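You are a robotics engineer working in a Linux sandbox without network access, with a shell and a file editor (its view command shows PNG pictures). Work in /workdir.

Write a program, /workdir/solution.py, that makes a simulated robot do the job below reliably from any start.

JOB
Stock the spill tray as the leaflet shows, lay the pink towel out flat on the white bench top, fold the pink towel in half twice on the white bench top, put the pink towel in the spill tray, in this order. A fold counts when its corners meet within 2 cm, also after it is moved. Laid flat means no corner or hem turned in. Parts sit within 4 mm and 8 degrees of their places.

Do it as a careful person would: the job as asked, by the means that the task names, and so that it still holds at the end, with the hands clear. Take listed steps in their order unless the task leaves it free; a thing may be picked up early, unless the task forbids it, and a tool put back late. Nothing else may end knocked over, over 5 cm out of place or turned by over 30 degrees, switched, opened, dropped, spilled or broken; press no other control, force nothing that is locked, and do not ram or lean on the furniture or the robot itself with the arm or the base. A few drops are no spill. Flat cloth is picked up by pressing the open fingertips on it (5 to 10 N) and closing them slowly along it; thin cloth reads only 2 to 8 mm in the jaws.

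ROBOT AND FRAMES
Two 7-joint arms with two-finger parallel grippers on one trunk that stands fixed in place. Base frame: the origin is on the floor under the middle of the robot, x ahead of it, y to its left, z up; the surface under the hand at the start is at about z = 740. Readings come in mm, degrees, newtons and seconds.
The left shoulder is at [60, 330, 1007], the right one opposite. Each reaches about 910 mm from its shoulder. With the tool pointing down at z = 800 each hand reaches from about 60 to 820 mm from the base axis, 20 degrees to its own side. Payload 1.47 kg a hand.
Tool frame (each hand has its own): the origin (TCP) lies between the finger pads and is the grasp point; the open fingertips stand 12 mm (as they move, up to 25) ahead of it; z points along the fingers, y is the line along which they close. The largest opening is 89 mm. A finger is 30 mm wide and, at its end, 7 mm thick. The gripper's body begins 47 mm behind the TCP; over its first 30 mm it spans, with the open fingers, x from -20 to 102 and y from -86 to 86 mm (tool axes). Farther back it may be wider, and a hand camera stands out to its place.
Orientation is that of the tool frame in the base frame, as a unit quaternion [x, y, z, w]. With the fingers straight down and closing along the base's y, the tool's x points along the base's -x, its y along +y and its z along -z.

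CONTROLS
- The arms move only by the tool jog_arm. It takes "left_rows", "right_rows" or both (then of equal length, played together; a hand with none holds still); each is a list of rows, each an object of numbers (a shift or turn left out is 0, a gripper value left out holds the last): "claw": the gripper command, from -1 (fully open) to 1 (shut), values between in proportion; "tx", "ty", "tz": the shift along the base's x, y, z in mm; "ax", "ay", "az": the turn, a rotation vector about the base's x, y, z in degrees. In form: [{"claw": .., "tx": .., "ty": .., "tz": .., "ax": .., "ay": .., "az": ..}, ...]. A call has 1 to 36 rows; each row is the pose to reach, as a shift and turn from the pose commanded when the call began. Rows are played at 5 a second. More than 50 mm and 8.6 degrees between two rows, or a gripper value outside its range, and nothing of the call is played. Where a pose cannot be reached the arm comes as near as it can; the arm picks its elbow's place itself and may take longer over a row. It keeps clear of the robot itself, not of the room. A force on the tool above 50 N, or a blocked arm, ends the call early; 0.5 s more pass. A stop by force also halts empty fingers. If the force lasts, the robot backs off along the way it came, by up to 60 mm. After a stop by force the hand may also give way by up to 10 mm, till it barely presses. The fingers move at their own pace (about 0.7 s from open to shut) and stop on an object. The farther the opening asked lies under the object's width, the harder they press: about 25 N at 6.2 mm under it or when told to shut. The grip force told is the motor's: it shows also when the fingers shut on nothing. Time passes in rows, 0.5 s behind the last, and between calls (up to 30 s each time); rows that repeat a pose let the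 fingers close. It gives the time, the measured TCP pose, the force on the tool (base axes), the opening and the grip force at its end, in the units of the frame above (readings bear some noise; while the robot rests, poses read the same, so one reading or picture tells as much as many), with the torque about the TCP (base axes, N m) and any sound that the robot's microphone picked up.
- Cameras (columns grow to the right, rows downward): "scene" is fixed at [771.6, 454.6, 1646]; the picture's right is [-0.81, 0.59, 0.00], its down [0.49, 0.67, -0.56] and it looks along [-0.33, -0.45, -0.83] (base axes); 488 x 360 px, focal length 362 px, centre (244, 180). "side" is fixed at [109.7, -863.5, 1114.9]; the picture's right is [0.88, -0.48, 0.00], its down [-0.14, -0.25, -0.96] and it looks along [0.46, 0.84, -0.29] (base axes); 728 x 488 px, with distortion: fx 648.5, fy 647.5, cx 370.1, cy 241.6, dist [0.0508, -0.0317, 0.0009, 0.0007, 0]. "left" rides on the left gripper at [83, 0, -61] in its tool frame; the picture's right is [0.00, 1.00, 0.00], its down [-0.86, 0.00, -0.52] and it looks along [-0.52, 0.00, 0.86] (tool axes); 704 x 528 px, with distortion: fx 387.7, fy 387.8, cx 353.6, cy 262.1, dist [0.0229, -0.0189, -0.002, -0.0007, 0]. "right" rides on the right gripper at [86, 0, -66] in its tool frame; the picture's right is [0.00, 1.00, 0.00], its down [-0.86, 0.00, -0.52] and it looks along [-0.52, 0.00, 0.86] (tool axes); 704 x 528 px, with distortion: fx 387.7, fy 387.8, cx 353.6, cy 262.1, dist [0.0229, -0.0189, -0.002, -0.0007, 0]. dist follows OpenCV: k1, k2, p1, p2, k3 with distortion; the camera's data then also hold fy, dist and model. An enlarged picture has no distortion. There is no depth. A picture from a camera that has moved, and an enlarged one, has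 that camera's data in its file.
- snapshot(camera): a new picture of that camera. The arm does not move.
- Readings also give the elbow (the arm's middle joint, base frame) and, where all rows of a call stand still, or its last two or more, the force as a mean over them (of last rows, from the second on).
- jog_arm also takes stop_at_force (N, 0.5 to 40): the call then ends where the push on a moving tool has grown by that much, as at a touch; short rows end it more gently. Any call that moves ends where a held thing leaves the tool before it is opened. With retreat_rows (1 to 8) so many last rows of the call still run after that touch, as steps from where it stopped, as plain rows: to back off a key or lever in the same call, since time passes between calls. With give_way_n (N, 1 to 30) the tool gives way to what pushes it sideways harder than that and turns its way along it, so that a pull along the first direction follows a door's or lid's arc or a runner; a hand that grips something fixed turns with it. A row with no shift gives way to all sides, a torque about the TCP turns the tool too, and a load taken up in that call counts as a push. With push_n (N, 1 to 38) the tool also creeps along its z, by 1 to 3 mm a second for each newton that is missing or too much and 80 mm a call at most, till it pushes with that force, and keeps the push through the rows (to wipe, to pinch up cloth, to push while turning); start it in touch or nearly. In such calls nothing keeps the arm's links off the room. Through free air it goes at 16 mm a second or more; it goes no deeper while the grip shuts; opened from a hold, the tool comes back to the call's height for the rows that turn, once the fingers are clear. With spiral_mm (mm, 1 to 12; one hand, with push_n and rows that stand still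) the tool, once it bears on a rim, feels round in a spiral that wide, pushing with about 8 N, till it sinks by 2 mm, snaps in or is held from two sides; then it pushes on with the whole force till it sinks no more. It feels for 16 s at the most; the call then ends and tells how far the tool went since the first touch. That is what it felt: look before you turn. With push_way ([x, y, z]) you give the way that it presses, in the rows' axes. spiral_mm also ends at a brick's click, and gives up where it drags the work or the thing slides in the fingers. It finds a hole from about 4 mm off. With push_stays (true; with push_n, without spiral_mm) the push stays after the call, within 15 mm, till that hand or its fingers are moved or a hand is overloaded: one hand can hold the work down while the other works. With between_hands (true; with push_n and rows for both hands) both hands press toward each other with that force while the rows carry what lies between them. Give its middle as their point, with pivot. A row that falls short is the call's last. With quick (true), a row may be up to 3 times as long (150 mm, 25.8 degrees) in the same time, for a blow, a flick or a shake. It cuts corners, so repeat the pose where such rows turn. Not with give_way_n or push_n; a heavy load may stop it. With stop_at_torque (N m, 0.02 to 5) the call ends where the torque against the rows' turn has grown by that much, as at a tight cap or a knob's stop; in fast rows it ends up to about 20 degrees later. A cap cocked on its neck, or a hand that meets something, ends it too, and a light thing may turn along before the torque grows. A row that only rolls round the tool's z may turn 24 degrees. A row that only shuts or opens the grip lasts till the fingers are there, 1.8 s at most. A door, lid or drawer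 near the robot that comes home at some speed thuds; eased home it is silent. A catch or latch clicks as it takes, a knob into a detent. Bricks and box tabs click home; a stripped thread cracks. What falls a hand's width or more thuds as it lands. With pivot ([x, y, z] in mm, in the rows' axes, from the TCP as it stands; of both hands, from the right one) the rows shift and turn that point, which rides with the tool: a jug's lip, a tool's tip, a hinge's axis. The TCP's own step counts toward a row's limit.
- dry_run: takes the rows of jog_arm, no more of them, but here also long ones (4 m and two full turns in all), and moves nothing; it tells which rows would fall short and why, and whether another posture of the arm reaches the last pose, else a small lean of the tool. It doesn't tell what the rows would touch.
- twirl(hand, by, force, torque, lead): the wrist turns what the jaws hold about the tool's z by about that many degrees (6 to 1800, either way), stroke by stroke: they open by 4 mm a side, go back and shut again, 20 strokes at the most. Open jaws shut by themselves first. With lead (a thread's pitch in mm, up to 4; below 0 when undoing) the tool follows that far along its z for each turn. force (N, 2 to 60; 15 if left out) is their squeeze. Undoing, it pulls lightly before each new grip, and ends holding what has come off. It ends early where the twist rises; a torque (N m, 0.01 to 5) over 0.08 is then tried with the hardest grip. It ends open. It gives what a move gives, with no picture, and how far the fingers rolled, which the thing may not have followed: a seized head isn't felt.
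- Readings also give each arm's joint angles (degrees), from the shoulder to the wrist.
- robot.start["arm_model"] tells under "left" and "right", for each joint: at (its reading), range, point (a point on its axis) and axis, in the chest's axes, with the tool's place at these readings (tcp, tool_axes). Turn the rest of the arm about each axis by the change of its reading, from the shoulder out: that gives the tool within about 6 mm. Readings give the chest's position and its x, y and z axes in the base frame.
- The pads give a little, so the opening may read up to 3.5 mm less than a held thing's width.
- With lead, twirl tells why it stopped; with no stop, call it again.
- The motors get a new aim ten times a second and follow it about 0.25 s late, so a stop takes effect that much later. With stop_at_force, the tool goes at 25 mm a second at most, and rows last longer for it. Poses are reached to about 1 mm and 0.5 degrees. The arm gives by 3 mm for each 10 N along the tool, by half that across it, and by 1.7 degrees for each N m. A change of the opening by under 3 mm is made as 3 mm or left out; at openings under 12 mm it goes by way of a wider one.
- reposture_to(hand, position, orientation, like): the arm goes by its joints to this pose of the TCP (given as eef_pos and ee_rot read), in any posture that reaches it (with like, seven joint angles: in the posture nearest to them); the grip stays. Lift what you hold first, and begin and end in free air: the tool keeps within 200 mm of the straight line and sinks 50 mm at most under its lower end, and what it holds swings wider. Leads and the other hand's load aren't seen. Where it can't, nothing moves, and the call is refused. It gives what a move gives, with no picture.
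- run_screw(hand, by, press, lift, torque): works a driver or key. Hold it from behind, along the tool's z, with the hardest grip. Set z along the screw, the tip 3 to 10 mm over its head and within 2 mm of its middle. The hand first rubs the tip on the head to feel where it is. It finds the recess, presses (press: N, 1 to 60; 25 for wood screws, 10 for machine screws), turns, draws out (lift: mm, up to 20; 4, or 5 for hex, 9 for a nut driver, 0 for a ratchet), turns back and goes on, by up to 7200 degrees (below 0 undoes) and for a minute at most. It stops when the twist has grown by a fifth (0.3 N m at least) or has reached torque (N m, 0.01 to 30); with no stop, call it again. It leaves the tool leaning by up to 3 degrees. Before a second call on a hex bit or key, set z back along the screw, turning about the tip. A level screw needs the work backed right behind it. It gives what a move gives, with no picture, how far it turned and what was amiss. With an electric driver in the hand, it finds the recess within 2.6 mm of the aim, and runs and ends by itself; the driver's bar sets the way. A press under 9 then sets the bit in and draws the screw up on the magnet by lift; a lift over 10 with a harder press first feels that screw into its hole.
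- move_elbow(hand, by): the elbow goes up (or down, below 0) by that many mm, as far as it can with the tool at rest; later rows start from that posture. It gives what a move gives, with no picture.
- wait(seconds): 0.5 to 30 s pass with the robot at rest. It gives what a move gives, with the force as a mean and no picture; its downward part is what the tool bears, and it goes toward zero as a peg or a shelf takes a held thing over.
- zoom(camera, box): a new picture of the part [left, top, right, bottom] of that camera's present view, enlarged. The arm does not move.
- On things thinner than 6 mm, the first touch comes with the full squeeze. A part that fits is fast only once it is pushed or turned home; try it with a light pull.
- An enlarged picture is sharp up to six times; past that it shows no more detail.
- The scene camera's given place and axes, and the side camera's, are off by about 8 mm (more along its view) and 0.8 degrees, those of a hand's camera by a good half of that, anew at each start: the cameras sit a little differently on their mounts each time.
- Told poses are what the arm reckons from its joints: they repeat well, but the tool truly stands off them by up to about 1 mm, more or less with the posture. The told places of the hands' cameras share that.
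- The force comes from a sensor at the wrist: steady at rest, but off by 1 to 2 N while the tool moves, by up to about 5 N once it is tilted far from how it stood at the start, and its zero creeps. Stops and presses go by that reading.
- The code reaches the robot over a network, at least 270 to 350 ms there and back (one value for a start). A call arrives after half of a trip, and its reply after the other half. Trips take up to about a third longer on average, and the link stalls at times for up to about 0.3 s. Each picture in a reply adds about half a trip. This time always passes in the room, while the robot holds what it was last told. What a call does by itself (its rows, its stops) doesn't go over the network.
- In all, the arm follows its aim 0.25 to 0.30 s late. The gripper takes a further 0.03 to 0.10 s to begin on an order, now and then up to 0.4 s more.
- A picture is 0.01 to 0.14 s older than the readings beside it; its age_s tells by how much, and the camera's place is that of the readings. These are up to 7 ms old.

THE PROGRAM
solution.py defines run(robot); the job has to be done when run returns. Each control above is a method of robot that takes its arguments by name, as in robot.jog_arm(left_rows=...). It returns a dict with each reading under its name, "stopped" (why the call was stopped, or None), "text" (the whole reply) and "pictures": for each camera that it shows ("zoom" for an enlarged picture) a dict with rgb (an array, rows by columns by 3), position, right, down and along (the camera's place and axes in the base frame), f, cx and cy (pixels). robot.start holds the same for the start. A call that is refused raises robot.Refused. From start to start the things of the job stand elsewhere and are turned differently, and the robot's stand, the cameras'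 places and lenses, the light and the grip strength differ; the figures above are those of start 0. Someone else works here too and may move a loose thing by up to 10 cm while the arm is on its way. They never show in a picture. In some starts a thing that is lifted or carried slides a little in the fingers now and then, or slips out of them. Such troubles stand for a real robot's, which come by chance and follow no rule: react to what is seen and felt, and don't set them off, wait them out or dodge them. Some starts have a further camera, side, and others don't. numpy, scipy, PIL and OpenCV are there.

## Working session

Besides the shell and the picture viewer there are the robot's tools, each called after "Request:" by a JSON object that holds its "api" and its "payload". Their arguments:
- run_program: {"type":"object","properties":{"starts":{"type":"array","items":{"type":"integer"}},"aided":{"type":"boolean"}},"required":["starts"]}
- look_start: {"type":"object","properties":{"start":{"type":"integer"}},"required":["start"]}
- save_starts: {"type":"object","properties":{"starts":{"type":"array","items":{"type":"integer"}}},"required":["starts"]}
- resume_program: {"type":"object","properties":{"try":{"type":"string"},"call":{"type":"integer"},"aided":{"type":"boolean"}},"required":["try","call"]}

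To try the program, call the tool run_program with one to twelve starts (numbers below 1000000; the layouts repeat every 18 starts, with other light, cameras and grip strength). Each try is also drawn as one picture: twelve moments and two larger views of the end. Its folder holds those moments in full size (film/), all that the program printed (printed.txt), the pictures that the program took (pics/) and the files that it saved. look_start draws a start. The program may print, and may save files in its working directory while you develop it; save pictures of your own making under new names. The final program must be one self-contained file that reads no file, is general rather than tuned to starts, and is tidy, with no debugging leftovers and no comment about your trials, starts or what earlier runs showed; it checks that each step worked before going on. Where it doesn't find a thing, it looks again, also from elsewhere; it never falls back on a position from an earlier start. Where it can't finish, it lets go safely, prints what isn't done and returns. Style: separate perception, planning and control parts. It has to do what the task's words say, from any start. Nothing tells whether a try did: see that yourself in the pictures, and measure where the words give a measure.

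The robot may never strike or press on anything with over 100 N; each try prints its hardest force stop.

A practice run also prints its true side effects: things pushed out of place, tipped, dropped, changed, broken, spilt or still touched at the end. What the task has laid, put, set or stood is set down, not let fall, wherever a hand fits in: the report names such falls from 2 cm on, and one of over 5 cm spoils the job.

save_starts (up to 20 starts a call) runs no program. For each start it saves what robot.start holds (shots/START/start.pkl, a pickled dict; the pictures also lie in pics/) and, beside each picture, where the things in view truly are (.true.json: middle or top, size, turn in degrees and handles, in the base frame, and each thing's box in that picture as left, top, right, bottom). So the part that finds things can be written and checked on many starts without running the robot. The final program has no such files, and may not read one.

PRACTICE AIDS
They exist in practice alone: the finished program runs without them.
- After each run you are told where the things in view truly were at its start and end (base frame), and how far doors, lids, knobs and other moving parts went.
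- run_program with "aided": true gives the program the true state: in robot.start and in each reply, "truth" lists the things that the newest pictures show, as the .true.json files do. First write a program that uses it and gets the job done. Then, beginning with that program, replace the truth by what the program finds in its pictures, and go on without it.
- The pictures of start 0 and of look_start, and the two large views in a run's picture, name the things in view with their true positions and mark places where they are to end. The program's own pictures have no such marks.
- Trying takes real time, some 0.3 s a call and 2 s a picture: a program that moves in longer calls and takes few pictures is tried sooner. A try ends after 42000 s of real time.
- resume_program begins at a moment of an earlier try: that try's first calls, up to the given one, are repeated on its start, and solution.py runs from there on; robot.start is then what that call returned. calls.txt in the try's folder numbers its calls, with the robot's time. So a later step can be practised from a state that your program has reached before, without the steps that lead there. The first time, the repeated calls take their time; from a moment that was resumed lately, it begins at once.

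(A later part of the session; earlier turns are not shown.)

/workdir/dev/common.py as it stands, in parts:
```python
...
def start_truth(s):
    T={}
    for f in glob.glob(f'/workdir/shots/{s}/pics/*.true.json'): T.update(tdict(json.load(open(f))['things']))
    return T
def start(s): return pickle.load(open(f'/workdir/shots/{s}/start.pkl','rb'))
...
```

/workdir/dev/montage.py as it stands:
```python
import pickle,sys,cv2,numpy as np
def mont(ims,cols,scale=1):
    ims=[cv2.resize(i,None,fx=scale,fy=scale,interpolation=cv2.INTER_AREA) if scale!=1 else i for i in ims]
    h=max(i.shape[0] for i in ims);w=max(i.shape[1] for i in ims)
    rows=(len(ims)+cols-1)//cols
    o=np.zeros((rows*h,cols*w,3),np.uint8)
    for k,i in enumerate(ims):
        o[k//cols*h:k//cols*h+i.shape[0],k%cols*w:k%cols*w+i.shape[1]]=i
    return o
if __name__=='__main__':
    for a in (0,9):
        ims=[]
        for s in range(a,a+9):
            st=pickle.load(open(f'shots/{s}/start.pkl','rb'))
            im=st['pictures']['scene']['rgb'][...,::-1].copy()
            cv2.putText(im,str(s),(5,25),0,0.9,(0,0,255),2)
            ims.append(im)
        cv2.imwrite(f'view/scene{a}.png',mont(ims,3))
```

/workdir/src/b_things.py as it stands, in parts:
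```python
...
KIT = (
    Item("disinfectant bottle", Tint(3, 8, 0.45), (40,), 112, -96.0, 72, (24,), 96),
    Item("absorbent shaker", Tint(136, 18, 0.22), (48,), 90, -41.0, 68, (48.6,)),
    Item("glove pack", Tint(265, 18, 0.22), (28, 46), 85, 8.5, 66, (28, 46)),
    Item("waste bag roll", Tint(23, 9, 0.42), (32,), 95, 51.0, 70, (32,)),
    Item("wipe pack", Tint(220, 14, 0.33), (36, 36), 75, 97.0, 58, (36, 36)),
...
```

```bash
cd /workdir; cat src/m_control.py src/p_bench.py src/q_stock.py
```

```text
# ======================================================================================
# Control
# ======================================================================================

FULL_OPENING = 89.0
ROWS_PER_SECOND = 5.0
ROWS_PER_CALL = 36
TURN_PER_ROW = 8.2
TURN_PER_CALL = 170.0


def claw_for(opening):
    return float(np.clip(1 - 2 * opening / FULL_OPENING, -1, 1))


class Rig:
    """The robot's arms, grippers and cameras, in terms of poses and views."""

    def __init__(self, robot):
        self.robot = robot
        self.reading = robot.start
        self.mounts = {camera: np.zeros(6) for camera in (*HANDS, "scene", *robot.start["pictures"])}

    def call(self, control, **arguments):
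        reply = getattr(self.robot, control)(**arguments)
        if "left_eef_pos" in reply:
            self.reading = reply
        return reply

    def pose(self, hand):
        pos = np.array(self.reading[f"{hand}_eef_pos"], float)
        axes = Rotation.from_quat(self.reading[f"{hand}_ee_rot"]).as_matrix()
        forearm = bearing(pos - self.reading[f"{hand}_elbow"])
        wound = forearm + SIDE[hand] * (self.reading[f"{hand}_joint angles"][6] + 180.0)
        return Pose.from_axes(pos, axes, wound)

    def opening(self, hand):
        return self.reading[f"{hand}_opening"]

    def force(self, hand):
        return np.array(self.reading.get(f"{hand}_mean force", self.reading[f"{hand}_ft_force"]), float)

    def look(self, camera, box=None):
        if box is None:
            picture = self.call("snapshot", camera=camera)["pictures"][camera]
        else:
            picture = self.call("zoom", camera=camera, box=[int(v) for v in box])["pictures"]["zoom"]
        if camera in HANDS:
            return View(picture, self.mounts[camera], self.pose(camera), self.opening(camera))
        return View(picture)

    @staticmethod
    def row(start, pose, opening=None):
        turn = np.degrees(Rotation.from_matrix(pose.axes @ start.axes.T).as_rotvec())
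        row = dict(zip(("tx", "ty", "tz", "ax", "ay", "az"), map(float, np.append(pose.pos - start.pos, turn))))
        if opening is not None:
            row["claw"] = claw_for(opening)
        return row

    def follow(self, paths, speed=220.0, openings=None, **options):
        """Take one or both hands through their waypoints, in step. Returns why it stopped early, or None."""
        openings = openings or {}
        last = {hand: self.pose(hand) for hand in paths}
        steps = []
        for waypoints in zip(*paths.values()):
            goal = dict(zip(paths, waypoints))
            count = int(np.ceil(max(max(norm(goal[h].pos - last[h].pos) * ROWS_PER_SECOND / speed,
                                        turn_between(last[h], goal[h]) / TURN_PER_ROW, 1.0) for h in paths)))
            steps += [{h: last[h].toward(goal[h], (k + 1) / count) for h in paths} for k in range(count)]
            last = goal
        while steps:
            start = {hand: self.pose(hand) for hand in paths}
            count = 1
            while count < min(len(steps), ROWS_PER_CALL) and all(
                    turn_between(start[h], steps[count][h]) < TURN_PER_CALL for h in paths):
                count += 1
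            rows = {f"{h}_rows": [self.row(start[h], step[h], openings.get(h)) for step in steps[:count]]
                    for h in paths}
            stopped = self.call("jog_arm", **rows, **options)["stopped"]
            if stopped:
                return stopped
            steps = steps[count:]
        return None

    def move(self, hand, *waypoints, opening=None, **options):
        return self.follow({hand: waypoints}, openings={hand: opening}, **options)

    def settle(self, hand, pose, tolerance=0.4):
        """Go the last little way to a pose."""
        for _ in range(2):
            if norm(self.pose(hand).pos - pose.pos) > tolerance:
                self.move(hand, pose, pose)

    def is_at(self, hand, pose):
        now = self.pose(hand)
        return norm(now.pos - pose.pos) < 6 and turn_between(now, pose) < 4

    def grip(self, openings):
        self.call("jog_arm", **{f"{hand}_rows": [{"claw": claw_for(opening)}] * 2 for hand, opening in openings.items()})

    def reposture(self, hand, pose):
        """Go by the joints, into the posture with the elbow up and the forearm untwisted."""
        outward = bearing(pose.pos - SHOULDER[hand])
        like = [-SIDE[hand] * outward, -15.0, 0.0, 110.0, 0.0, 85.0, SIDE[hand] * (pose.yaw - outward) - 180.0]
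        try:
            self.call("reposture_to", hand=hand, position=[float(v) for v in pose.pos], like=[float(v) for v in like],
                      orientation=[float(v) for v in Rotation.from_matrix(pose.axes).as_quat()])
        except self.robot.Refused:
            self.move(hand, pose)


def turn_between(first, second):
    return float(np.hypot(second.yaw - first.yaw, norm(second.lean - first.lean)))


# ======================================================================================
# The job: getting about and looking round
# ======================================================================================

def parking(hand):
    return Pose(np.array([340.0, 480.0 * SIDE[hand], HIGH_Z]), 200.0 * SIDE[hand])


class Worker:
    """Joins the rig and what is known of the bench."""

    def __init__(self, robot):
        self.rig = Rig(robot)
        self.world = World()

    def go(self, hand, goal, load=None, opening=None, but=(), **options):
        """Take a hand to a pose, clear of all that is known. Returns why it stopped early, or None."""
        if SIDE[hand] * goal.pos[1] < 200 + SIDE[hand] * self.rig.pose(OTHER[hand]).pos[1] + 150:
            self.park(OTHER[hand])
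        waypoints = route(hand, self.rig.pose(hand), goal, Obstacles(self.world.solids(but)), load,
                          max(opening or 0.0, self.rig.opening(hand)))
        stopped = self.rig.move(hand, *waypoints, opening=opening, **options)
        if not stopped and load is None and not self.rig.is_at(hand, goal):
            self.rise(hand)
            self.rig.reposture(hand, drawn_in(hand, goal.at_z(HIGH_Z)))
            stopped = self.rig.move(hand, waypoints[-2], goal)
        return stopped

    def rise(self, hand):
        pose = self.rig.pose(hand)
        if pose.pos[2] < HIGH_Z - 10:
            self.rig.move(hand, drawn_in(hand, pose.at_z(min(pose.pos[2] + 100, HIGH_Z))),
                          drawn_in(hand, pose.at_z(HIGH_Z)))

    def park(self, hand):
        if not self.rig.is_at(hand, parking(hand)):
            self.rise(hand)
            self.rig.reposture(hand, parking(hand))

    def look_from_above(self, hand, pose):
        self.rise(hand)
        self.rig.move(hand, pose, opening=FULL_OPENING)
        return self.rig.look(hand)

    def find_tray(self):
        """The tray's rough place, from the fixed cameras or else from above."""
        for camera in self.rig.mounts:
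            tray = None if camera in HANDS else spot_tray(self.rig.look(camera))
            if tray is not None:
                return tray
        for y in (-300.0, 0.0, -560.0):
            tray = spot_tray(self.look_from_above("right", viewing("right", [480.0, y, BENCH_Z], 450, -180.0)))
            if tray is not None:
                return tray
        raise Trouble("the tray was not found")

    def calibrate_right(self):
        """See the tray from all round with the right hand, which gives its place and the camera's mount."""
        for _ in range(3):
            tray = self.find_tray()
            middle = at_height(tray.xy, TRAY_TOP)
            views = [self.look_from_above("right", viewing("right", middle, height,
                                                           middle_yaw("right", middle) + turn, aside, slant))
                     for turn, height, aside, slant in ((-125, 420, 110, 20), (-45, 350, -90, 18),
                                                        (45, 430, -120, 24), (125, 350, 90, 18))]
            places = [place for place in (spot_tray(view, tray) for view in views) if place is not None]
            if len(places) < 3:
                continue
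            rough = Place(np.median([p.xy for p in places], 0),
                          tray.yaw + np.median([wrap(p.yaw - tray.yaw) for p in places]))
            tray, mount, agreeing = fit_tray(views, rough, free_mount=True)
            if agreeing > 120:
                self.world.tray, self.rig.mounts["right"] = tray, mount
                return views
        raise Trouble("the tray could not be measured")

    def calibrate_left(self):
        """The left camera's mount, from the tray's known place."""
        middle = at_height(self.world.tray.xy, TRAY_TOP)
        views = [self.look_from_above("left", aiming("left", middle + shift, middle, twist, slant))
                 for shift, twist, slant in (([-30, 260, 330], 22, 20), ([-90, 170, 290], -22, 20))]
        rough = spot_tray(views[-1], self.world.tray)
        if rough is not None and norm(rough.xy - self.world.tray.xy) < 22:
            _, mount, agreeing = fit_tray(views, self.world.tray, free_place=False, free_mount=True)
            if agreeing > 100:
                self.rig.mounts["left"] = mount
                return views
        return None

    def survey(self):
        """Calibrate the hand cameras and find everything on the bench."""
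        for hand in HANDS:
            self.park(hand)
        for _ in range(3):
            views = self.calibrate_right()
            self.park("right")
            more = self.calibrate_left()
            if more:
                break
            self.park("left")
        else:
            raise Trouble("the left camera could not be calibrated")
        views += more + self.sweep("left") + [self.rig.look("scene")]
        self.world.leaflet = spot_leaflet(views, self.world.tray)
        self.world.front_x = spot_front_edge(views[:-1], self.world.tray)
        if self.world.leaflet is None or self.world.front_x is None:
            raise Trouble("the leaflet or the bench's edge was not found")
        self.note_things(views)

    def sweep(self, hand):
        """Pictures of a hand's half of the bench."""
        views = []
        for y in (170.0, 460.0):
            pos = np.array([540.0, SIDE[hand] * y, 1130.0])
            views.append(self.look_from_above(hand, drawn_in(hand, Pose(pos, SIDE[hand] * 270.0))))
        return views

    def note_things(self, views):
        """Take the towel and each loose item to be where most of these pictures agree that it is."""
        world = self.world
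        outlines = [outline for outline in map(spot_towel_outline, views) if outline is not None]
        if outlines:
            world.towel = outlines[0]
        for item in KIT:
            if item in world.stocked:
                continue
            votes = [(score ** 3 * (1.0 if view.hand_pose else 0.5), index, place) for index, view in enumerate(views)
                     for score, place in spot_standing(view, item)[:3] if score > 0.55 and world.could_stand_at(place.xy)]
            support = [weight + sum({i: w for w, i, p in reversed(votes) if norm(p.xy - place.xy) < 40}.values())
                       for weight, _, place in votes]
            if votes:
                world.loose[item] = votes[int(np.argmax(support))][2]


# ======================================================================================
# The job: stocking the tray
# ======================================================================================

class Stocker:
    def __init__(self, worker):
        self.worker, self.rig, self.world = worker, worker.rig, worker.world

    def stock(self, item):
        for _ in range(8):
            if item not in self.world.loose:
                self.search(item)
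            grasp = self.choose_grasp(item, "right", (0,), True)
            if grasp is not None:
                grasp = self.take(item, grasp, (0,), True)
                if grasp is not None and self.seat(item, grasp):
                    return
                continue
            leans = (0, 10, -10, 18, -18, 26, -26, 34, 42)
            options = [g for g in (self.choose_grasp(item, hand, leans) for hand in HANDS) if g is not None]
            if not options:
                raise Trouble(f"no hand can take the {item.name}")
            grasp = self.take(item, min(options, key=lambda g: g.cost), leans)
            if grasp is not None:
                self.relay(item, grasp)
        raise Trouble(f"the {item.name} is not in its pocket")

    def choose_grasp(self, item, hand, leans, for_pocket=False):
        return next(iter(grasps(self.world, hand, item, self.world.loose[item], leans, for_pocket)), None)

    def search(self, item):
        for hand in HANDS:
            self.worker.park(OTHER[hand])
            self.worker.note_things(self.worker.sweep(hand) + [self.rig.look("scene")])
            if item in self.world.loose:
                return
        raise Trouble(f"the {item.name} was not found")

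    def measure(self, hand, item):
        """Look at an item from where the hand is and note its place; forget it if it is not seen."""
        view = self.rig.look(hand)
        for score, rough in spot_standing(view, item)[:3]:
            if score > 0.6 and self.world.could_stand_at(rough.xy):
                place, share = fit_top(view, item, rough)
                if share > 0.5:
                    self.world.loose[item] = place
                    return place
        del self.world.loose[item]
        return None

    def take(self, item, grasp, leans, for_pocket=False):
        """Look, close in and grip. Returns the grasp as made, or None if the item was not where expected."""
        hand, expected = grasp.hand, self.world.loose[item]
        self.worker.go(hand, grasp.backed_off(LOOK_BACK), opening=FULL_OPENING)
        place = self.measure(hand, item)
        if place is None or norm(place.xy - expected.xy) > 20:
            return None
        options = grasps(self.world, hand, item, place, leans, for_pocket)
        options = [option for option in options if turn_between(option.pose, grasp.pose) < 25]
        if not options:
            return None
        grasp = min(options, key=lambda option: turn_between(option.pose, grasp.pose))
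        over = item.height - item.grip_height + 36.0
        self.rig.move(hand, grasp.backed_off(LOOK_BACK), grasp.backed_off(over))
        again = self.measure(hand, item)
        if again is None or norm(again.xy - place.xy) > 6:
            self.rig.move(hand, grasp.backed_off(LOOK_BACK))
            return None
        stopped = self.rig.move(hand, grasp.pose, opening=grasp.opening, stop_at_force=7)
        if not stopped:
            self.rig.settle(hand, grasp.pose)
            self.rig.grip({hand: grasp.width + 6})
            self.rig.grip({hand: grasp.width - 7})
            if abs(self.rig.opening(hand) - grasp.width + 1) < 3.5:
                return replace(grasp, pose=self.rig.pose(hand))
        self.rig.grip({hand: grasp.opening})
        self.rig.move(hand, grasp.backed_off(LOOK_BACK))
        return None

    def held_solid(self, item, grasp):
        return grasp.pose.to_local(standing(item_solid(item), self.world.loose[item]))

    def relay(self, item, grasp):
        """Stand the held item where the right hand can take it from straight above."""
        hand, before = grasp.hand, self.world.loose[item]
        goal = next(relay_poses(self.world, item, grasp), grasp.pose)
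        stopped = self.worker.go(hand, goal.shifted(22 * UP), self.held_solid(item, grasp), but=[item])
        print("relay", stopped, self.rig.opening(hand))
        self.rig.move(hand, goal.shifted(-6 * UP), stop_at_force=3, speed=20)
        self.rig.grip({hand: grasp.opening})
        self.world.loose[item] = Place(goal.pos[:2], before.yaw + goal.yaw - grasp.pose.yaw)
        self.rig.move(hand, replace(grasp, pose=goal).backed_off(LOOK_BACK))

    def remeasure_tray(self, hiding):
        view = self.rig.look("right")
        tray, _, agreeing = fit_tray([view], self.world.tray, hiding=hiding)
        print("tray", agreeing)
        if agreeing > 50:
            self.world.tray = tray

    def seat(self, item, grasp):
        load = self.held_solid(item, grasp)
        goal = pocket_pose(self.world, item)
        stopped = self.worker.go("right", goal.at_z(TRAY_FLOOR + 135 + item.grip_height), load, but=[item])
        print("carry", stopped, self.rig.opening("right"))
        self.remeasure_tray(self.world.stocked_solids() + [self.rig.pose("right").to_base(load)])
        goal = pocket_pose(self.world, item)
        self.rig.move("right", goal.at_z(self.rig.pose("right").pos[2]), goal.shifted(50 * UP))
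        self.rig.settle("right", goal.shifted(50 * UP))
        self.remeasure_tray(self.world.stocked_solids() + [self.rig.pose("right").to_base(load)])
        stopped = self.rig.move("right", goal.shifted(-5 * UP), stop_at_force=5, speed=25)
        print("insert", bool(stopped), self.rig.pose("right").pos - goal.pos, self.rig.force("right"))
        if self.rig.pose("right").pos[2] - goal.pos[2] > 12:
            reply = self.rig.call("jog_arm", right_rows=[{}] * 5, push_n=8, spiral_mm=5)
            print(reply["text"])
        self.rig.grip({"right": grasp.width + 16})
        del self.world.loose[item]
        self.world.stocked.append(item)
        self.rig.move("right", goal.at_z(940.0))
        self.rig.look("right")
        return True
```

```bash
cd /workdir; for f in dev/x_spy.py dev/x_stock.py dev/x_tw.py dev/x_e1.py dev/common.py dev/t3.py dev/show.py; do echo "## $f"; cat $f; done; ls runs/006_start0 runs/006_start0/pics; cat shots/0/pics/*scene*.true.json | head -120
```

```text
## dev/x_spy.py

import pickle, time, traceback
np.set_printoptions(suppress=True, linewidth=200, precision=1)
class Spy:
    """Development wrapper: keeps the truth and the pictures."""
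    def __init__(self, robot):
        self._r=robot; self.start=robot.start; self.Refused=robot.Refused; self.T={}; self.n=0; self.data=[]; self.reading=robot.start; self.rig=None; self.real={}; self.t0=time.time()
        self._note(robot.start)
    def _note(self,r):
        for t in r.get('truth',[]):
            if 'centre' in t: self.T[t['name']]=t
    def __getattr__(self,name):
        def f(**k):
            t0=time.time(); r=getattr(self._r,name)(**k); self.n+=1; self._note(r); self.real[name]=self.real.get(name,0)+time.time()-t0
            if 'left_eef_pos' in r: self.reading=r
            if r.get('stopped'): print('  [%d] stopped: %s'%(self.n,r['stopped'][:90]))
            for c,p in r.get('pictures',{}).items():
                cam=k.get('camera',c)
                self.data.append(dict(tag=str(self.n),cam=cam,pic=p,truth=r.get('truth',[]),mount=None if self.rig is None else self.rig.mounts[cam].copy(),reading={a:b for a,b in self.reading.items() if a not in('pictures','truth','text')}))
            return r
        return f
    def dump(self): print('REAL',round(time.time()-self.t0),{k:round(v) for k,v in self.real.items()},len(self.data),'pics'); pickle.dump(self.data,open('data.pkl','wb'))
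    def err(self,name,place,period=360):
        t=self.T.get(name)
        return None if t is None or place is None else '%s %.1f z%d tilt%d'%((place.xy-t['centre'][:2]).round(1),wrap(place.yaw-t['yaw'],period),t['foot_top_z'][0],t['tilt'])
## dev/x_stock.py
def run(robot):
    spy=Spy(robot); w=Worker(spy); spy.rig=w.rig; st=Stocker(w)
    m0=st.measure
    def measure(hand,item):
        p=m0(hand,item); print('  [%d] measure'%spy.n,hand,item.name,spy.err(item.name,p,90)); return p
    st.measure=measure
    r0=st.remeasure_tray
    def rt(h):
        r0(h); it=KIT[len(w.world.stocked)]; t=spy.T.get(it.name); p=w.rig.pose('right')
        print('  [%d] inhand'%spy.n,p.to_local(t['centre'])-[0,0,it.grip_height-it.height/2],t['tilt'],'tray',spy.err('spill tray',w.world.tray))
    st.remeasure_tray=rt
    import sys; sys.stdout=open('log.txt','w',buffering=1)
    try:
        w.survey()
        print('mounts',{h:w.rig.mounts[h].round(2).tolist() for h in HANDS},'tray',spy.err('spill tray',w.world.tray),'leaf',spy.err('leaflet',w.world.leaflet),w.world.front_x,w.rig.reading['time'])
        for it,p in w.world.loose.items(): print('  ',it.name,spy.err(it.name,p,90))
        for it in KIT:
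            st.stock(it); print('STOCKED',it.name,spy.err(it.name,w.world.pocket(it),90),w.rig.reading['time'],spy.n)
        for h in HANDS: w.park(h)
    except Exception: traceback.print_exc(file=sys.stdout)
    spy.dump()
## dev/x_tw.py
def resumed(robot, tray, leaflet, front, mounts):
    import sys; sys.stdout=open('log.txt','w',buffering=1)
    spy=Spy(robot); w=Worker(spy); spy.rig=w.rig
    w.world=World(Place(np.array(tray[:2],float),tray[2]),Place(np.array(leaflet[:2],float),leaflet[2]),front,None,{},list(KIT))
    w.rig.mounts.update({'left':np.array(mounts[0]),'right':np.array(mounts[1]),'side':np.zeros(6)})
    return spy,w,w.rig
def S0(robot): return resumed(robot,(490,-303,-80.8),(799,-242,-96),268,([-0.62,-0.17,0.07,-3.32,3.52,-18.79],[-0.02,0.32,-0.21,0.86,3.29,-9.09]))
def corners(spy): return np.array(spy.T['pink towel']['own_corners'])
def tw(spy,tag=''):
    t=spy.T['pink towel']; c=corners(spy)
    print('[%d] %s'%(spy.n,tag),c.astype(int).tolist(),'sides',np.linalg.norm(c-np.roll(c,1,0),axis=1).round(),'open',t['lies_open'],'top',t['top_z'],'t',spy.reading['time'])
def zoom_on(rig,cam,point,half):
    v=View(rig.robot.fixed[cam]); px=v.project(np.array(point,float)); r=half/v.pixel_size(point)
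    h,w_=v.rgb.shape[:2]; box=[max(px[0]-r*1.4,0),max(px[1]-r,0),min(px[0]+r*1.4,w_),min(px[1]+r,h)]
    return rig.look(cam,box)
def pinch(rig,poses,opening=44.0,push=7):
    z=BENCH_Z+fingertip_lead(opening)
    rig.follow({h:[p.at_z(z+12)] for h,p in poses.items()},openings={h:opening for h in poses})
    for h in poses:
        rows=[{'claw':claw_for(opening)}]*6+[{'claw':claw_for(o)} for o in np.linspace(opening,0,12)]+[{'claw':1.0}]*2
        r=rig.call('jog_arm',**{h+'_rows':rows},push_n=push)
        print('pinch',h,r[h+'_eef_pos'],r[h+'_opening'],r[h+'_gripper_force'],r[h+'_ft_force'],r['stopped'])
## dev/x_e1.py
def run(robot):
    spy,w,rig=S0(robot)
    try:
        spy.fixed={c:rig.call('snapshot',camera=c)['pictures'][c] for c in('side','scene')}
        tw(spy); c=corners(spy); mid=np.array(spy.T['pink towel']['centre'])
        # right takes corner 2, left corner 3
        d2=unit((mid-c[2])[:2]); d3=unit((mid-c[3])[:2])
        pr=Pose(at_height(c[2][:2]+18*d2,850),wound('right',c[2],bearing(d2)))
        pl=Pose(at_height(c[3][:2]+18*d3,850),wound('left',c[3],bearing(d3)))
        print(pr,pl)
        rig.move('right',pr.at_z(1000),pr); rig.look('right')
        pinch(rig,{'right':pr}); rig.look('right'); zoom_on(rig,'side',c[2],70); tw(spy)
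        rig.move('left',pl.at_z(1000),pl); rig.look('left')
        pinch(rig,{'left':pl}); rig.look('left'); tw(spy)
        rig.follow({'left':[pl.at_z(820)],'right':[pr.at_z(820)]},speed=100); rig.look('left'); rig.look('right'); zoom_on(rig,'side',c[2]+[0,0,50],70); tw(spy)
        L=Pose(np.array([480,230,1120.]),pl.yaw); R=Pose(np.array([480,-30,1120.]),pr.yaw)
        rig.follow({'left':[L],'right':[R]},speed=150); zoom_on(rig,'side',[480,100,950],250); zoom_on(rig,'scene',[480,100,950],250); tw(spy)
        print(rig.force('left'),rig.force('right'),rig.opening('left'),rig.opening('right'))
        for k in range(5):
            L=L.shifted([0,4]); R=R.shifted([0,-4]); rig.follow({'left':[L]*3,'right':[R]*3}); tw(spy)
            print(L.pos[1]-R.pos[1],rig.force('left'),rig.force('right'),rig.opening('left'),rig.opening('right'))
            if abs(rig.force('left')[1]-rig.force('right')[1])>4: break
        zoom_on(rig,'side',[480,100,950],250); rig.look('left'); rig.look('right')
        rig.follow({'left':[L.shifted([160,0,-50]),L.shifted([160,0,-90]),L.shifted([-130,0,-340])],'right':[R.shifted([160,0,-50]),R.shifted([160,0,-90]),R.shifted([-130,0,-340])]},speed=120)
        zoom_on(rig,'side',[480,100,780],200); tw(spy)
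        rig.grip({'left':40,'right':40})
        rig.follow({h:[rig.pose(h).shifted([0,0,100])] for h in HANDS}); tw(spy)
        w.park('right')
        w.look_from_above('left',viewing('left',[480,100,740],430,180)); tw(spy)
    except Exception: traceback.print_exc(file=__import__('sys').stdout)
    spy.dump()
## dev/common.py
import sys,glob,pickle,json
sys.path.insert(0,'/workdir/dev')
from montage import mont
for f in sorted(glob.glob('/workdir/src/*.py')): exec(compile(open(f).read(),f,'exec'))
def tdict(tr):
    return {t['name']+('T' if 'top' in t else ''):t for t in tr}
def start_truth(s):
    T={}
    for f in glob.glob(f'/workdir/shots/{s}/pics/*.true.json'): T.update(tdict(json.load(open(f))['things']))
    return T
def start(s): return pickle.load(open(f'/workdir/shots/{s}/start.pkl','rb'))
def save(im,name='a'): cv2.imwrite(f'/workdir/view/{name}.png',np.ascontiguousarray(im[...,::-1]) if im.ndim==3 else im)
def poly(im,px,col,closed=True,k=1):
    cv2.polylines(im,[np.round(((np.asarray(px)+.5)*k-.5)*16).astype(np.int32)],closed,col,1,cv2.LINE_AA,4)
def loadpic(path):
    p=json.load(open(path[:-4]+'.json')); p['rgb']=cv2.imread(path)[...,::-1].copy(); return p
## dev/t3.py
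exec(open('/workdir/dev/common.py').read())
import time
np.set_printoptions(suppress=True,linewidth=200,precision=2)
def dview(e,mount=None):
    h=e['cam']; r=e['reading']
    hp=Pose.from_axes(r[h+'_eef_pos'],Rotation.from_quat(r[h+'_ee_rot']).as_matrix(),0) if h in HANDS else None
    return View(e['pic'],mount,hp,r.get(h+'_opening'))
if __name__=='__main__':
  for s in range(18):
    T=start_truth(s); t=T['spill tray']; t0=time.process_time()
    p=spot_tray(View(start(s)['pictures']['scene']))
    print(s,p and (p.xy-t['centre'][:2],wrap(p.yaw-t['yaw'])),round(time.process_time()-t0,2))
  for s in (0,4,8):
    d=pickle.load(open(f'runs/003_start{s}/data.pkl','rb'))
    T=start_truth(s); t=T['spill tray']
    vs=[dview(d[i]) for i in range(4)]
    p0=spot_tray(View(start(s)['pictures']['scene']))
    ps=[spot_tray(v,p0) for v in vs]
    print([(p.xy-t['centre'][:2],wrap(p.yaw-t['yaw'])) for p in ps])
    p=Place(np.mean([p.xy for p in ps],0),np.mean([p.yaw for p in ps])); t0=time.process_time()
    p,m,n=fit_tray(vs,p,True,True)
    print(s,p.xy-t['centre'][:2],wrap(p.yaw-t['yaw']),m,n,time.process_time()-t0)
    E=[]
    for v in vs:
        q,_,n=fit_tray([v],p); print('   single',q.xy-p.xy,q.yaw-p.yaw,n)
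        pts,px,nr=tray_edges(v,q,2.5)
        E.append((pts,np.array([q.to_local(v.on_level(a,b[2])) for a,b in zip(px,pts)])))
    pts=np.concatenate([e[0] for e in E]); ms=np.concatenate([e[1] for e in E])
    for it in KIT:
        k=(np.abs(outside_by(pocket_outline(it),pts))<.3)&(pts[:,2]>760); m=ms[k,:2]
        f=least_squares(lambda x:(np.linalg.norm(m-x[:2],axis=1)-x[2]/2) if it.is_round else outside_by(rectangle(x[2:],x[:2]),m),[it.pocket_x,POCKET_Y]+[a+3 for a in it.size],loss='cauchy',f_scale=.5)
        print('   ',it.name,f.x)
    for z in (740,772):
      k=(np.abs(outside_by(rectangle(TRAY_SIZE),pts))<.3)&(np.abs(pts[:,2]-z)<1); m=ms[k,:2]
      f=least_squares(lambda x:outside_by(rectangle(x[2:],x[:2]),m),[0,0,250,270],loss='cauchy',f_scale=.5); print('    outer',z,f.x,k.sum())
    vl=[dview(d[i]) for i in (6,7)]
    _,m,n=fit_tray(vl,p,False,True); print('  left',m,n)
## dev/show.py
"""show.py cols scale run:tag,tag ..."""
import sys;sys.path.insert(0,'/workdir/dev')
from montage import *
ims=[]
for a in sys.argv[3:]:
    run,tags=a.split(':'); d=pickle.load(open(f'/workdir/runs/{run}/data.pkl','rb')); es=[]
    for t in tags.split(','):
        if '-' in t: lo,hi=map(int,t.split('-')); es+=[x for x in d if lo<=int(x['tag'])<=hi]
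        else: es+=[x for x in d if int(x['tag'])>=int(t)][:1]
    for e in es:
        im=e['pic']['rgb'][...,::-1].copy(); cv2.putText(im,f"{run[-7:]} {e['tag']} {e['cam']}",(5,25),0,0.8,(0,0,255),2); ims.append(im)
cv2.imwrite('/workdir/view/a.png',mont(ims,int(sys.argv[1]),float(sys.argv[2])))
runs/006_start0:
calls.txt
data.pkl
film
film.png
log.txt
pics
printed.txt
solution.py

runs/006_start0/pics:
228_side.json
228_side.png
229_scene.json
229_scene.png
231_right.json
231_right.png
234_right.json
234_right.png
235_zoom.json
235_zoom.png
237_left.json
237_left.png
241_left.json
241_left.png
243_left.json
243_left.png
244_right.json
244_right.png
245_zoom.json
245_zoom.png
247_zoom.json
247_zoom.png
248_zoom.json
248_zoom.png
255_zoom.json
255_zoom.png
256_left.json
256_left.png
257_right.json
257_right.png
259_zoom.json
259_zoom.png
267_left.json
267_left.png
{"time_s": 0.0, "things": [{"name": "spill tray", "centre": [490.0, -303.0, 756.0], "size": [250.0, 270.0, 32.0], "yaw": -81.0, "tilt": 0, "foot_top_z": [740.0, 772.0], "box": [121, 90, 237, 183]}, {"name": "disinfectant bottle", "centre": [702.0, 285.0, 796.0], "size": [40.0, 40.0, 112.0], "yaw": -88.0, "tilt": 0, "foot_top_z": [740.0, 852.0], "box": [220, 315, 239, 342]}, {"name": "absorbent shaker", "centre": [304.0, 374.0, 785.0], "size": [49.0, 49.0, 90.0], "yaw": -3.0, "tilt": 0, "foot_top_z": [740.0, 830.0], "box": [368, 242, 399, 274]}, {"name": "glove pack", "centre": [615.0, 338.0, 782.0], "size": [28.0, 46.0, 85.0], "yaw": 157.0, "tilt": 0, "foot_top_z": [740.0, 825.0], "box": [266, 308, 285, 340]}, {"name": "waste bag roll", "centre": [610.0, 0.0, 787.0], "size": [32.0, 32.0, 95.0], "yaw": -9.0, "tilt": 0, "foot_top_z": [740.0, 835.0], "box": [189, 201, 205, 228]}, {"name": "wipe pack", "centre": [514.0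, 270.0, 777.0], "size": [36.0, 36.0, 75.0], "yaw": 22.0, "tilt": 0, "foot_top_z": [740.0, 815.0], "box": [279, 261, 301, 290]}, {"name": "pink towel", "centre": [468.0, 81.0, 760.0], "corners": [[551.0, -11.0, 743.0], [489.0, 207.0, 761.0], [427.0, 237.0, 747.0], [387.0, -33.0, 743.0]], "top_z": 799.0, "own_corners": [[483.0, 97.0, 743.0], [551.0, -11.0, 743.0], [387.0, -33.0, 743.0], [435.0, 246.0, 743.0]], "lies_open": 0.34, "box": [214, 175, 306, 256]}, {"name": "white bench top", "top": [628.0, -30.0, 740.0], "size": [1380.0, 700.0], "yaw": -90.0}, {"name": "spill tray", "top": [456.0, -308.0, 744.0], "size": [240.0, 191.0], "yaw": -81.0}, {"name": "leaflet", "centre": [799.0, -242.0, 873.0], "size": [420.0, 193.0, 265.0], "yaw": -96.0, "tilt": 0, "foot_top_z": [740.0, 1005.0], "box": [17, 91, 157, 274]}]}
```

View /workdir/runs/006_start0/film.png

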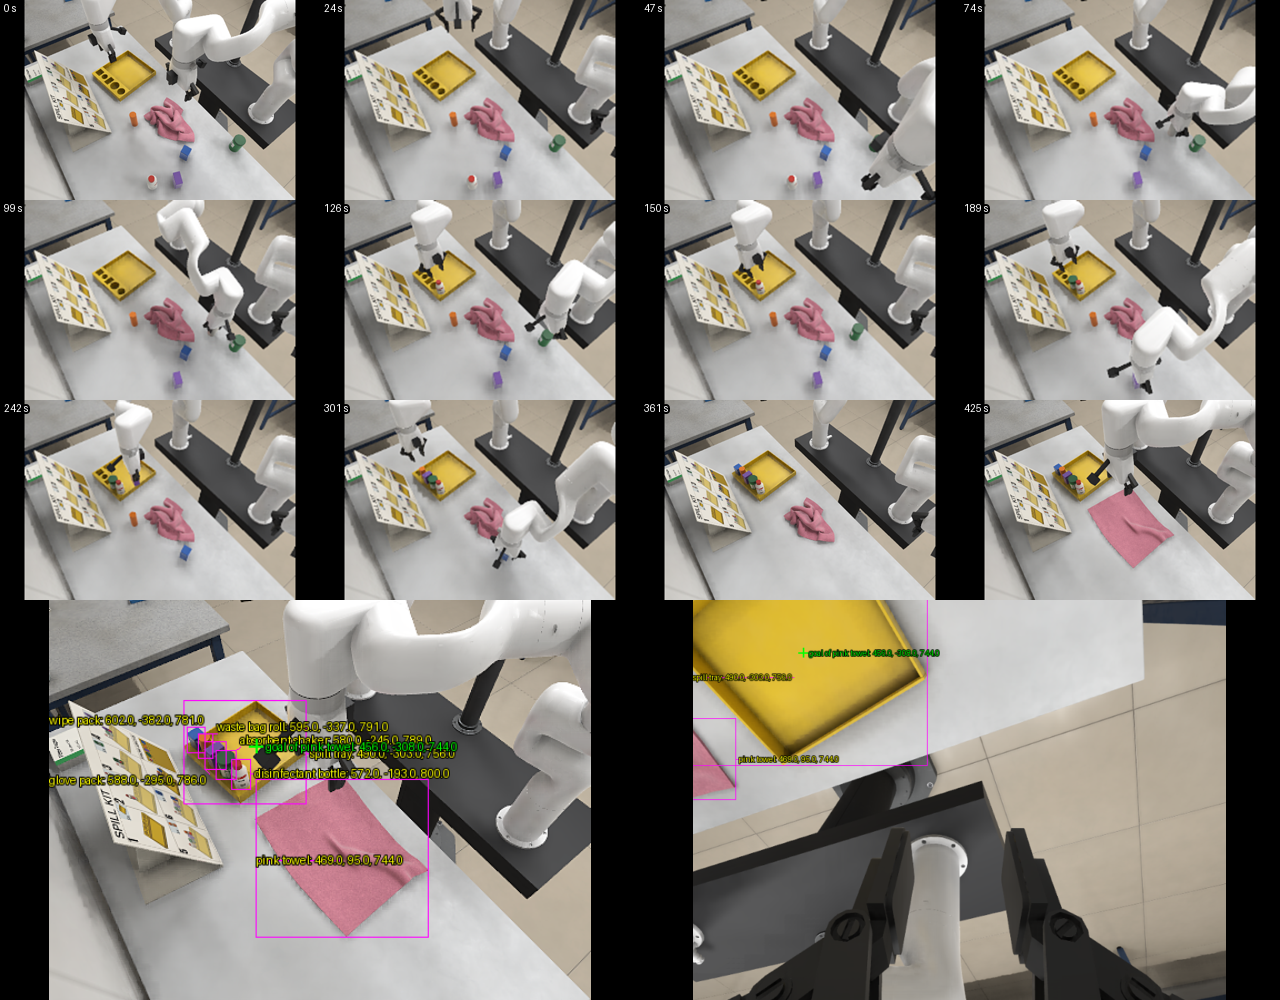

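```bash
cd /workdir; cat runs/006_start0/log.txt; python3 dev/show.py 3 0.7 006_start0:231-267; python3 - <<'E'
exec(open('/workdir/dev/common.py').read())
for s in range(18):
    T=start_truth(s); t=T['pink towel']; tr=T['spill tray']; lf=T['leaflet']; b=T['white bench topT']
    print(s,'front',b['top'][0]-350,'by',b['top'][1],'tray',tr['centre'][:2],tr['yaw'],'leaf',lf['centre'][:2],lf['yaw'],'towel',np.array(t['own_corners']).astype(int).tolist(),[k for k in T if k not in [i.name for i in KIT]+['pink towel','spill tray','leaflet','white bench topT','spill trayT']])
E
```

```text
[2]  [[483, 97, 743], [551, -11, 743], [387, -33, 743], [435, 246, 743]] sides [157. 128. 165. 283.] open 0.34 top 799.0 t 360.4
Pose(pos=array([397.4, -18.3, 850. ]), yaw=-305.394795844987, lean=array([0., 0.])) Pose(pos=array([438.5, 228.3, 850. ]), yaw=281.30993247402023, lean=array([0., 0.]))
pinch right [399.1, -17.5, 767.5] 5.3 16.0 [-1.1, 0.8, 6.7] None
[8]  [[483, 98, 743], [551, -11, 743], [387, -34, 753], [425, 248, 743]] sides [161. 128. 166. 285.] open 0.33 top 798.0 t 374.6
pinch left [440.0, 228.1, 768.0] 3.3 24.9 [-1.6, 0.4, 8.1] None
[13]  [[483, 98, 743], [551, -11, 743], [387, -34, 753], [431, 254, 743]] sides [164. 128. 166. 292.] open 0.33 top 800.0 t 386.6
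[17]  [[483, 99, 743], [551, -11, 743], [385, -36, 802], [429, 253, 788]] sides [169. 129. 178. 293.] open 0.37 top 815.0 t 388.7
[20]  [[465, 255, 863], [473, -55, 899], [468, -47, 1105], [473, 254, 1089]] sides [226. 312. 206. 301.] open 0.23 top 1118.0 t 393.5
[ 0.1  0.  -0.2] [ 0.2  0.5 -0.5] 3.3 5.3
[21]  [[472, 257, 862], [476, -63, 900], [468, -50, 1106], [473, 257, 1089]] sides [227. 322. 207. 308.] open 0.23 top 1119.0 t 396.1
268.0 [-0.  -0.1 -0.2] [-0.1  0.2 -0.2] 3.3 5.3
[22]  [[471, 257, 864], [476, -62, 897], [468, -55, 1105], [473, 261, 1091]] sides [227. 321. 208. 316.] open 0.23 top 1118.0 t 397.5
276.0 [-0.  -0.1 -0.2] [-0.2 -0.  -0.3] 3.3 5.3
[23]  [[471, 256, 860], [477, -68, 899], [469, -58, 1106], [473, 265, 1089]] sides [229. 326. 207. 323.] open 0.23 top 1119.0 t 399.0
284.0 [-0.  -0.  -0.1] [-0.1  0.3 -0.2] 3.3 5.3
[24]  [[473, 261, 860], [478, -71, 898], [468, -63, 1106], [472, 270, 1090]] sides [230. 334. 208. 333.] open 0.23 top 1118.0 t 400.5
292.0 [ 0.   0.  -0.1] [-0.2  0.2 -0.3] 3.3 5.3
[25]  [[470, 258, 860], [478, -74, 896], [468, -66, 1104], [473, 273, 1089]] sides [230. 334. 208. 339.] open 0.22 top 1117.0 t 402.0
300.0 [ 0.  -0.1 -0.1] [-0.   0.2 -0.1] 3.3 5.3
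[30]  [[585, 285, 743], [585, -91, 744], [339, -67, 766], [342, 273, 750]] sides [243. 376. 248. 340.] open 0.85 top 779.0 t 409.5
[32]  [[590, 284, 743], [596, -92, 744], [324, -81, 744], [336, 277, 743]] sides [254. 376. 272. 358.] open 0.93 top 762.0 t 413.2
[37]  [[590, 284, 743], [596, -92, 744], [324, -81, 744], [336, 277, 743]] sides [254. 376. 272. 358.] open 0.93 top 762.0 t 424.8
REAL 231 {'snapshot': 24, 'jog_arm': 188, 'zoom': 16, 'reposture_to': 3} 17 pics
0 front 278.0 by -30.0 tray [490.0, -303.0] -81.0 leaf [799.0, -242.0] -96.0 towel [[483, 97, 743], [551, -11, 743], [387, -33, 743], [435, 246, 743]] []Traceback (most recent call last):
  File "/workdir/dev/show.py", line 12, in <module>
    cv2.imwrite('/workdir/view/a.png',mont(ims,int(sys.argv[1]),float(sys.argv[2])))
                                      ~~~~^^^^^^^^^^^^^^^^^^^^^^^^^^^^^^^^^^^^^^^^^
  File "/workdir/dev/montage.py", line 4, in mont
    h=max(i.shape[0] for i in ims);w=max(i.shape[1] for i in ims)
ValueError: max() iterable argument is empty
Traceback (most recent call last):
  File "<stdin>", line 3, in <module>
KeyError: 'leaflet'
```

```bash
cd /workdir; python3 dev/show.py 4 0.6 006_start0:3-40; python3 - <<'E'
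exec(open('/workdir/dev/common.py').read())
for s in range(18):
    T=start_truth(s); t=T.get('pink towel'); tr=T['spill tray']; lf=T.get('leaflet',{'centre':[0,0],'yaw':0}); b=T['white bench topT']
    print(s,'bench',b['top'][:2],'tray',tr['centre'][:2],tr['yaw'],'leaf',lf['centre'][:2],lf['yaw'],'towel',t and np.array(t['own_corners']).astype(int).tolist(),[k for k in T if k not in [i.name for i in KIT]+['pink towel','spill tray','leaflet','white bench topT','spill trayT']], 'side' in start(s)['pictures'])
E
```

```text
0 bench [628.0, -30.0] tray [490.0, -303.0] -81.0 leaf [799.0, -242.0] -96.0 towel [[483, 97, 743], [551, -11, 743], [387, -33, 743], [435, 246, 743]] [] True
1 bench [628.0, -80.0] tray [484.0, -271.0] 16.0 leaf [0, 0] 0 towel [[440, -5, 743], [484, -128, 743], [335, -146, 743], [368, 123, 743]] [] True
2 bench [578.0, -80.0] tray [429.0, -270.0] 54.0 leaf [740.0, -155.0] -89.0 towel [[448, 39, 743], [465, -98, 743], [296, -46, 743], [453, 50, 806]] [] True
3 bench [578.0, -130.0] tray [477.0, -353.0] -91.0 leaf [770.0, -295.0] -96.0 towel [[371, -8, 743], [414, -140, 743], [258, -130, 746], [331, 135, 761]] [] True
4 bench [578.0, -30.0] tray [388.0, -199.0] -179.0 leaf [737.0, -85.0] -92.0 towel [[414, 114, 743], [454, -22, 743], [296, -16, 743], [369, 263, 743]] [] True
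5 bench [678.0, -130.0] tray [544.0, -403.0] 38.0 leaf [0, 0] 0 towel [[481, 65, 743], [559, -49, 743], [397, -85, 743], [471, 85, 805]] [] True
6 bench [578.0, -80.0] tray [459.0, -249.0] 113.0 leaf [750.0, -210.0] -91.0 towel [[378, 67, 743], [414, -67, 743], [264, -63, 743], [337, 101, 777]] [] True
7 bench [678.0, -130.0] tray [535.0, -371.0] 117.0 leaf [0, 0] 0 towel [[540, 43, 743], [610, -70, 743], [456, -109, 743], [522, 76, 806]] [] True
8 bench [678.0, -130.0] tray [554.0, -505.0] -27.0 leaf [0, 0] 0 towel [[483, -9, 743], [546, -127, 743], [380, -135, 743], [472, 124, 743]] [] True
9 bench [678.0, -180.0] tray [578.0, -310.0] 1.0 leaf [0, 0] 0 towel [[503, -28, 743], [553, -155, 743], [384, -170, 743], [480, -6, 794]] [] True
10 bench [678.0, -130.0] tray [552.0, -402.0] 26.0 leaf [0, 0] 0 towel [[476, -41, 743], [507, -177, 743], [361, -170, 743], [433, -14, 794]] [] True
11 bench [578.0, -80.0] tray [464.0, -403.0] -169.0 leaf [767.0, -200.0] -89.0 towel [[351, 64, 743], [411, -63, 743], [251, -76, 743], [391, 77, 787]] [] True
12 bench [578.0, -80.0] tray [457.0, -449.0] -4.0 leaf [754.0, -289.0] -99.0 towel [[408, 85, 743], [495, -24, 743], [322, -46, 743], [365, 104, 793]] [] True
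13 bench [578.0, -130.0] tray [446.0, -359.0] -130.0 leaf [758.0, -350.0] -90.0 towel [[464, 27, 743], [524, -104, 743], [376, -128, 744], [425, 167, 743]] [] True
14 bench [628.0, 20.0] tray [505.0, -258.0] -137.0 leaf [0, 0] 0 towel [[442, 144, 743], [466, 2, 743], [324, 16, 743], [449, 182, 783]] [] True
15 bench [678.0, -30.0] tray [538.0, -334.0] -130.0 leaf [0, 0] 0 towel [[502, 70, 743], [590, -48, 743], [444, -83, 743], [509, 66, 805]] [] True
16 bench [578.0, -80.0] tray [452.0, -265.0] -165.0 leaf [768.0, -246.0] -98.0 towel [[349, 77, 743], [401, -48, 743], [264, -56, 743], [294, 205, 786]] [] True
17 bench [578.0, -80.0] tray [438.0, -263.0] -85.0 leaf [728.0, -194.0] -97.0 towel [[403, 72, 743], [453, -55, 743], [284, -71, 743], [380, 94, 794]] [] True
```

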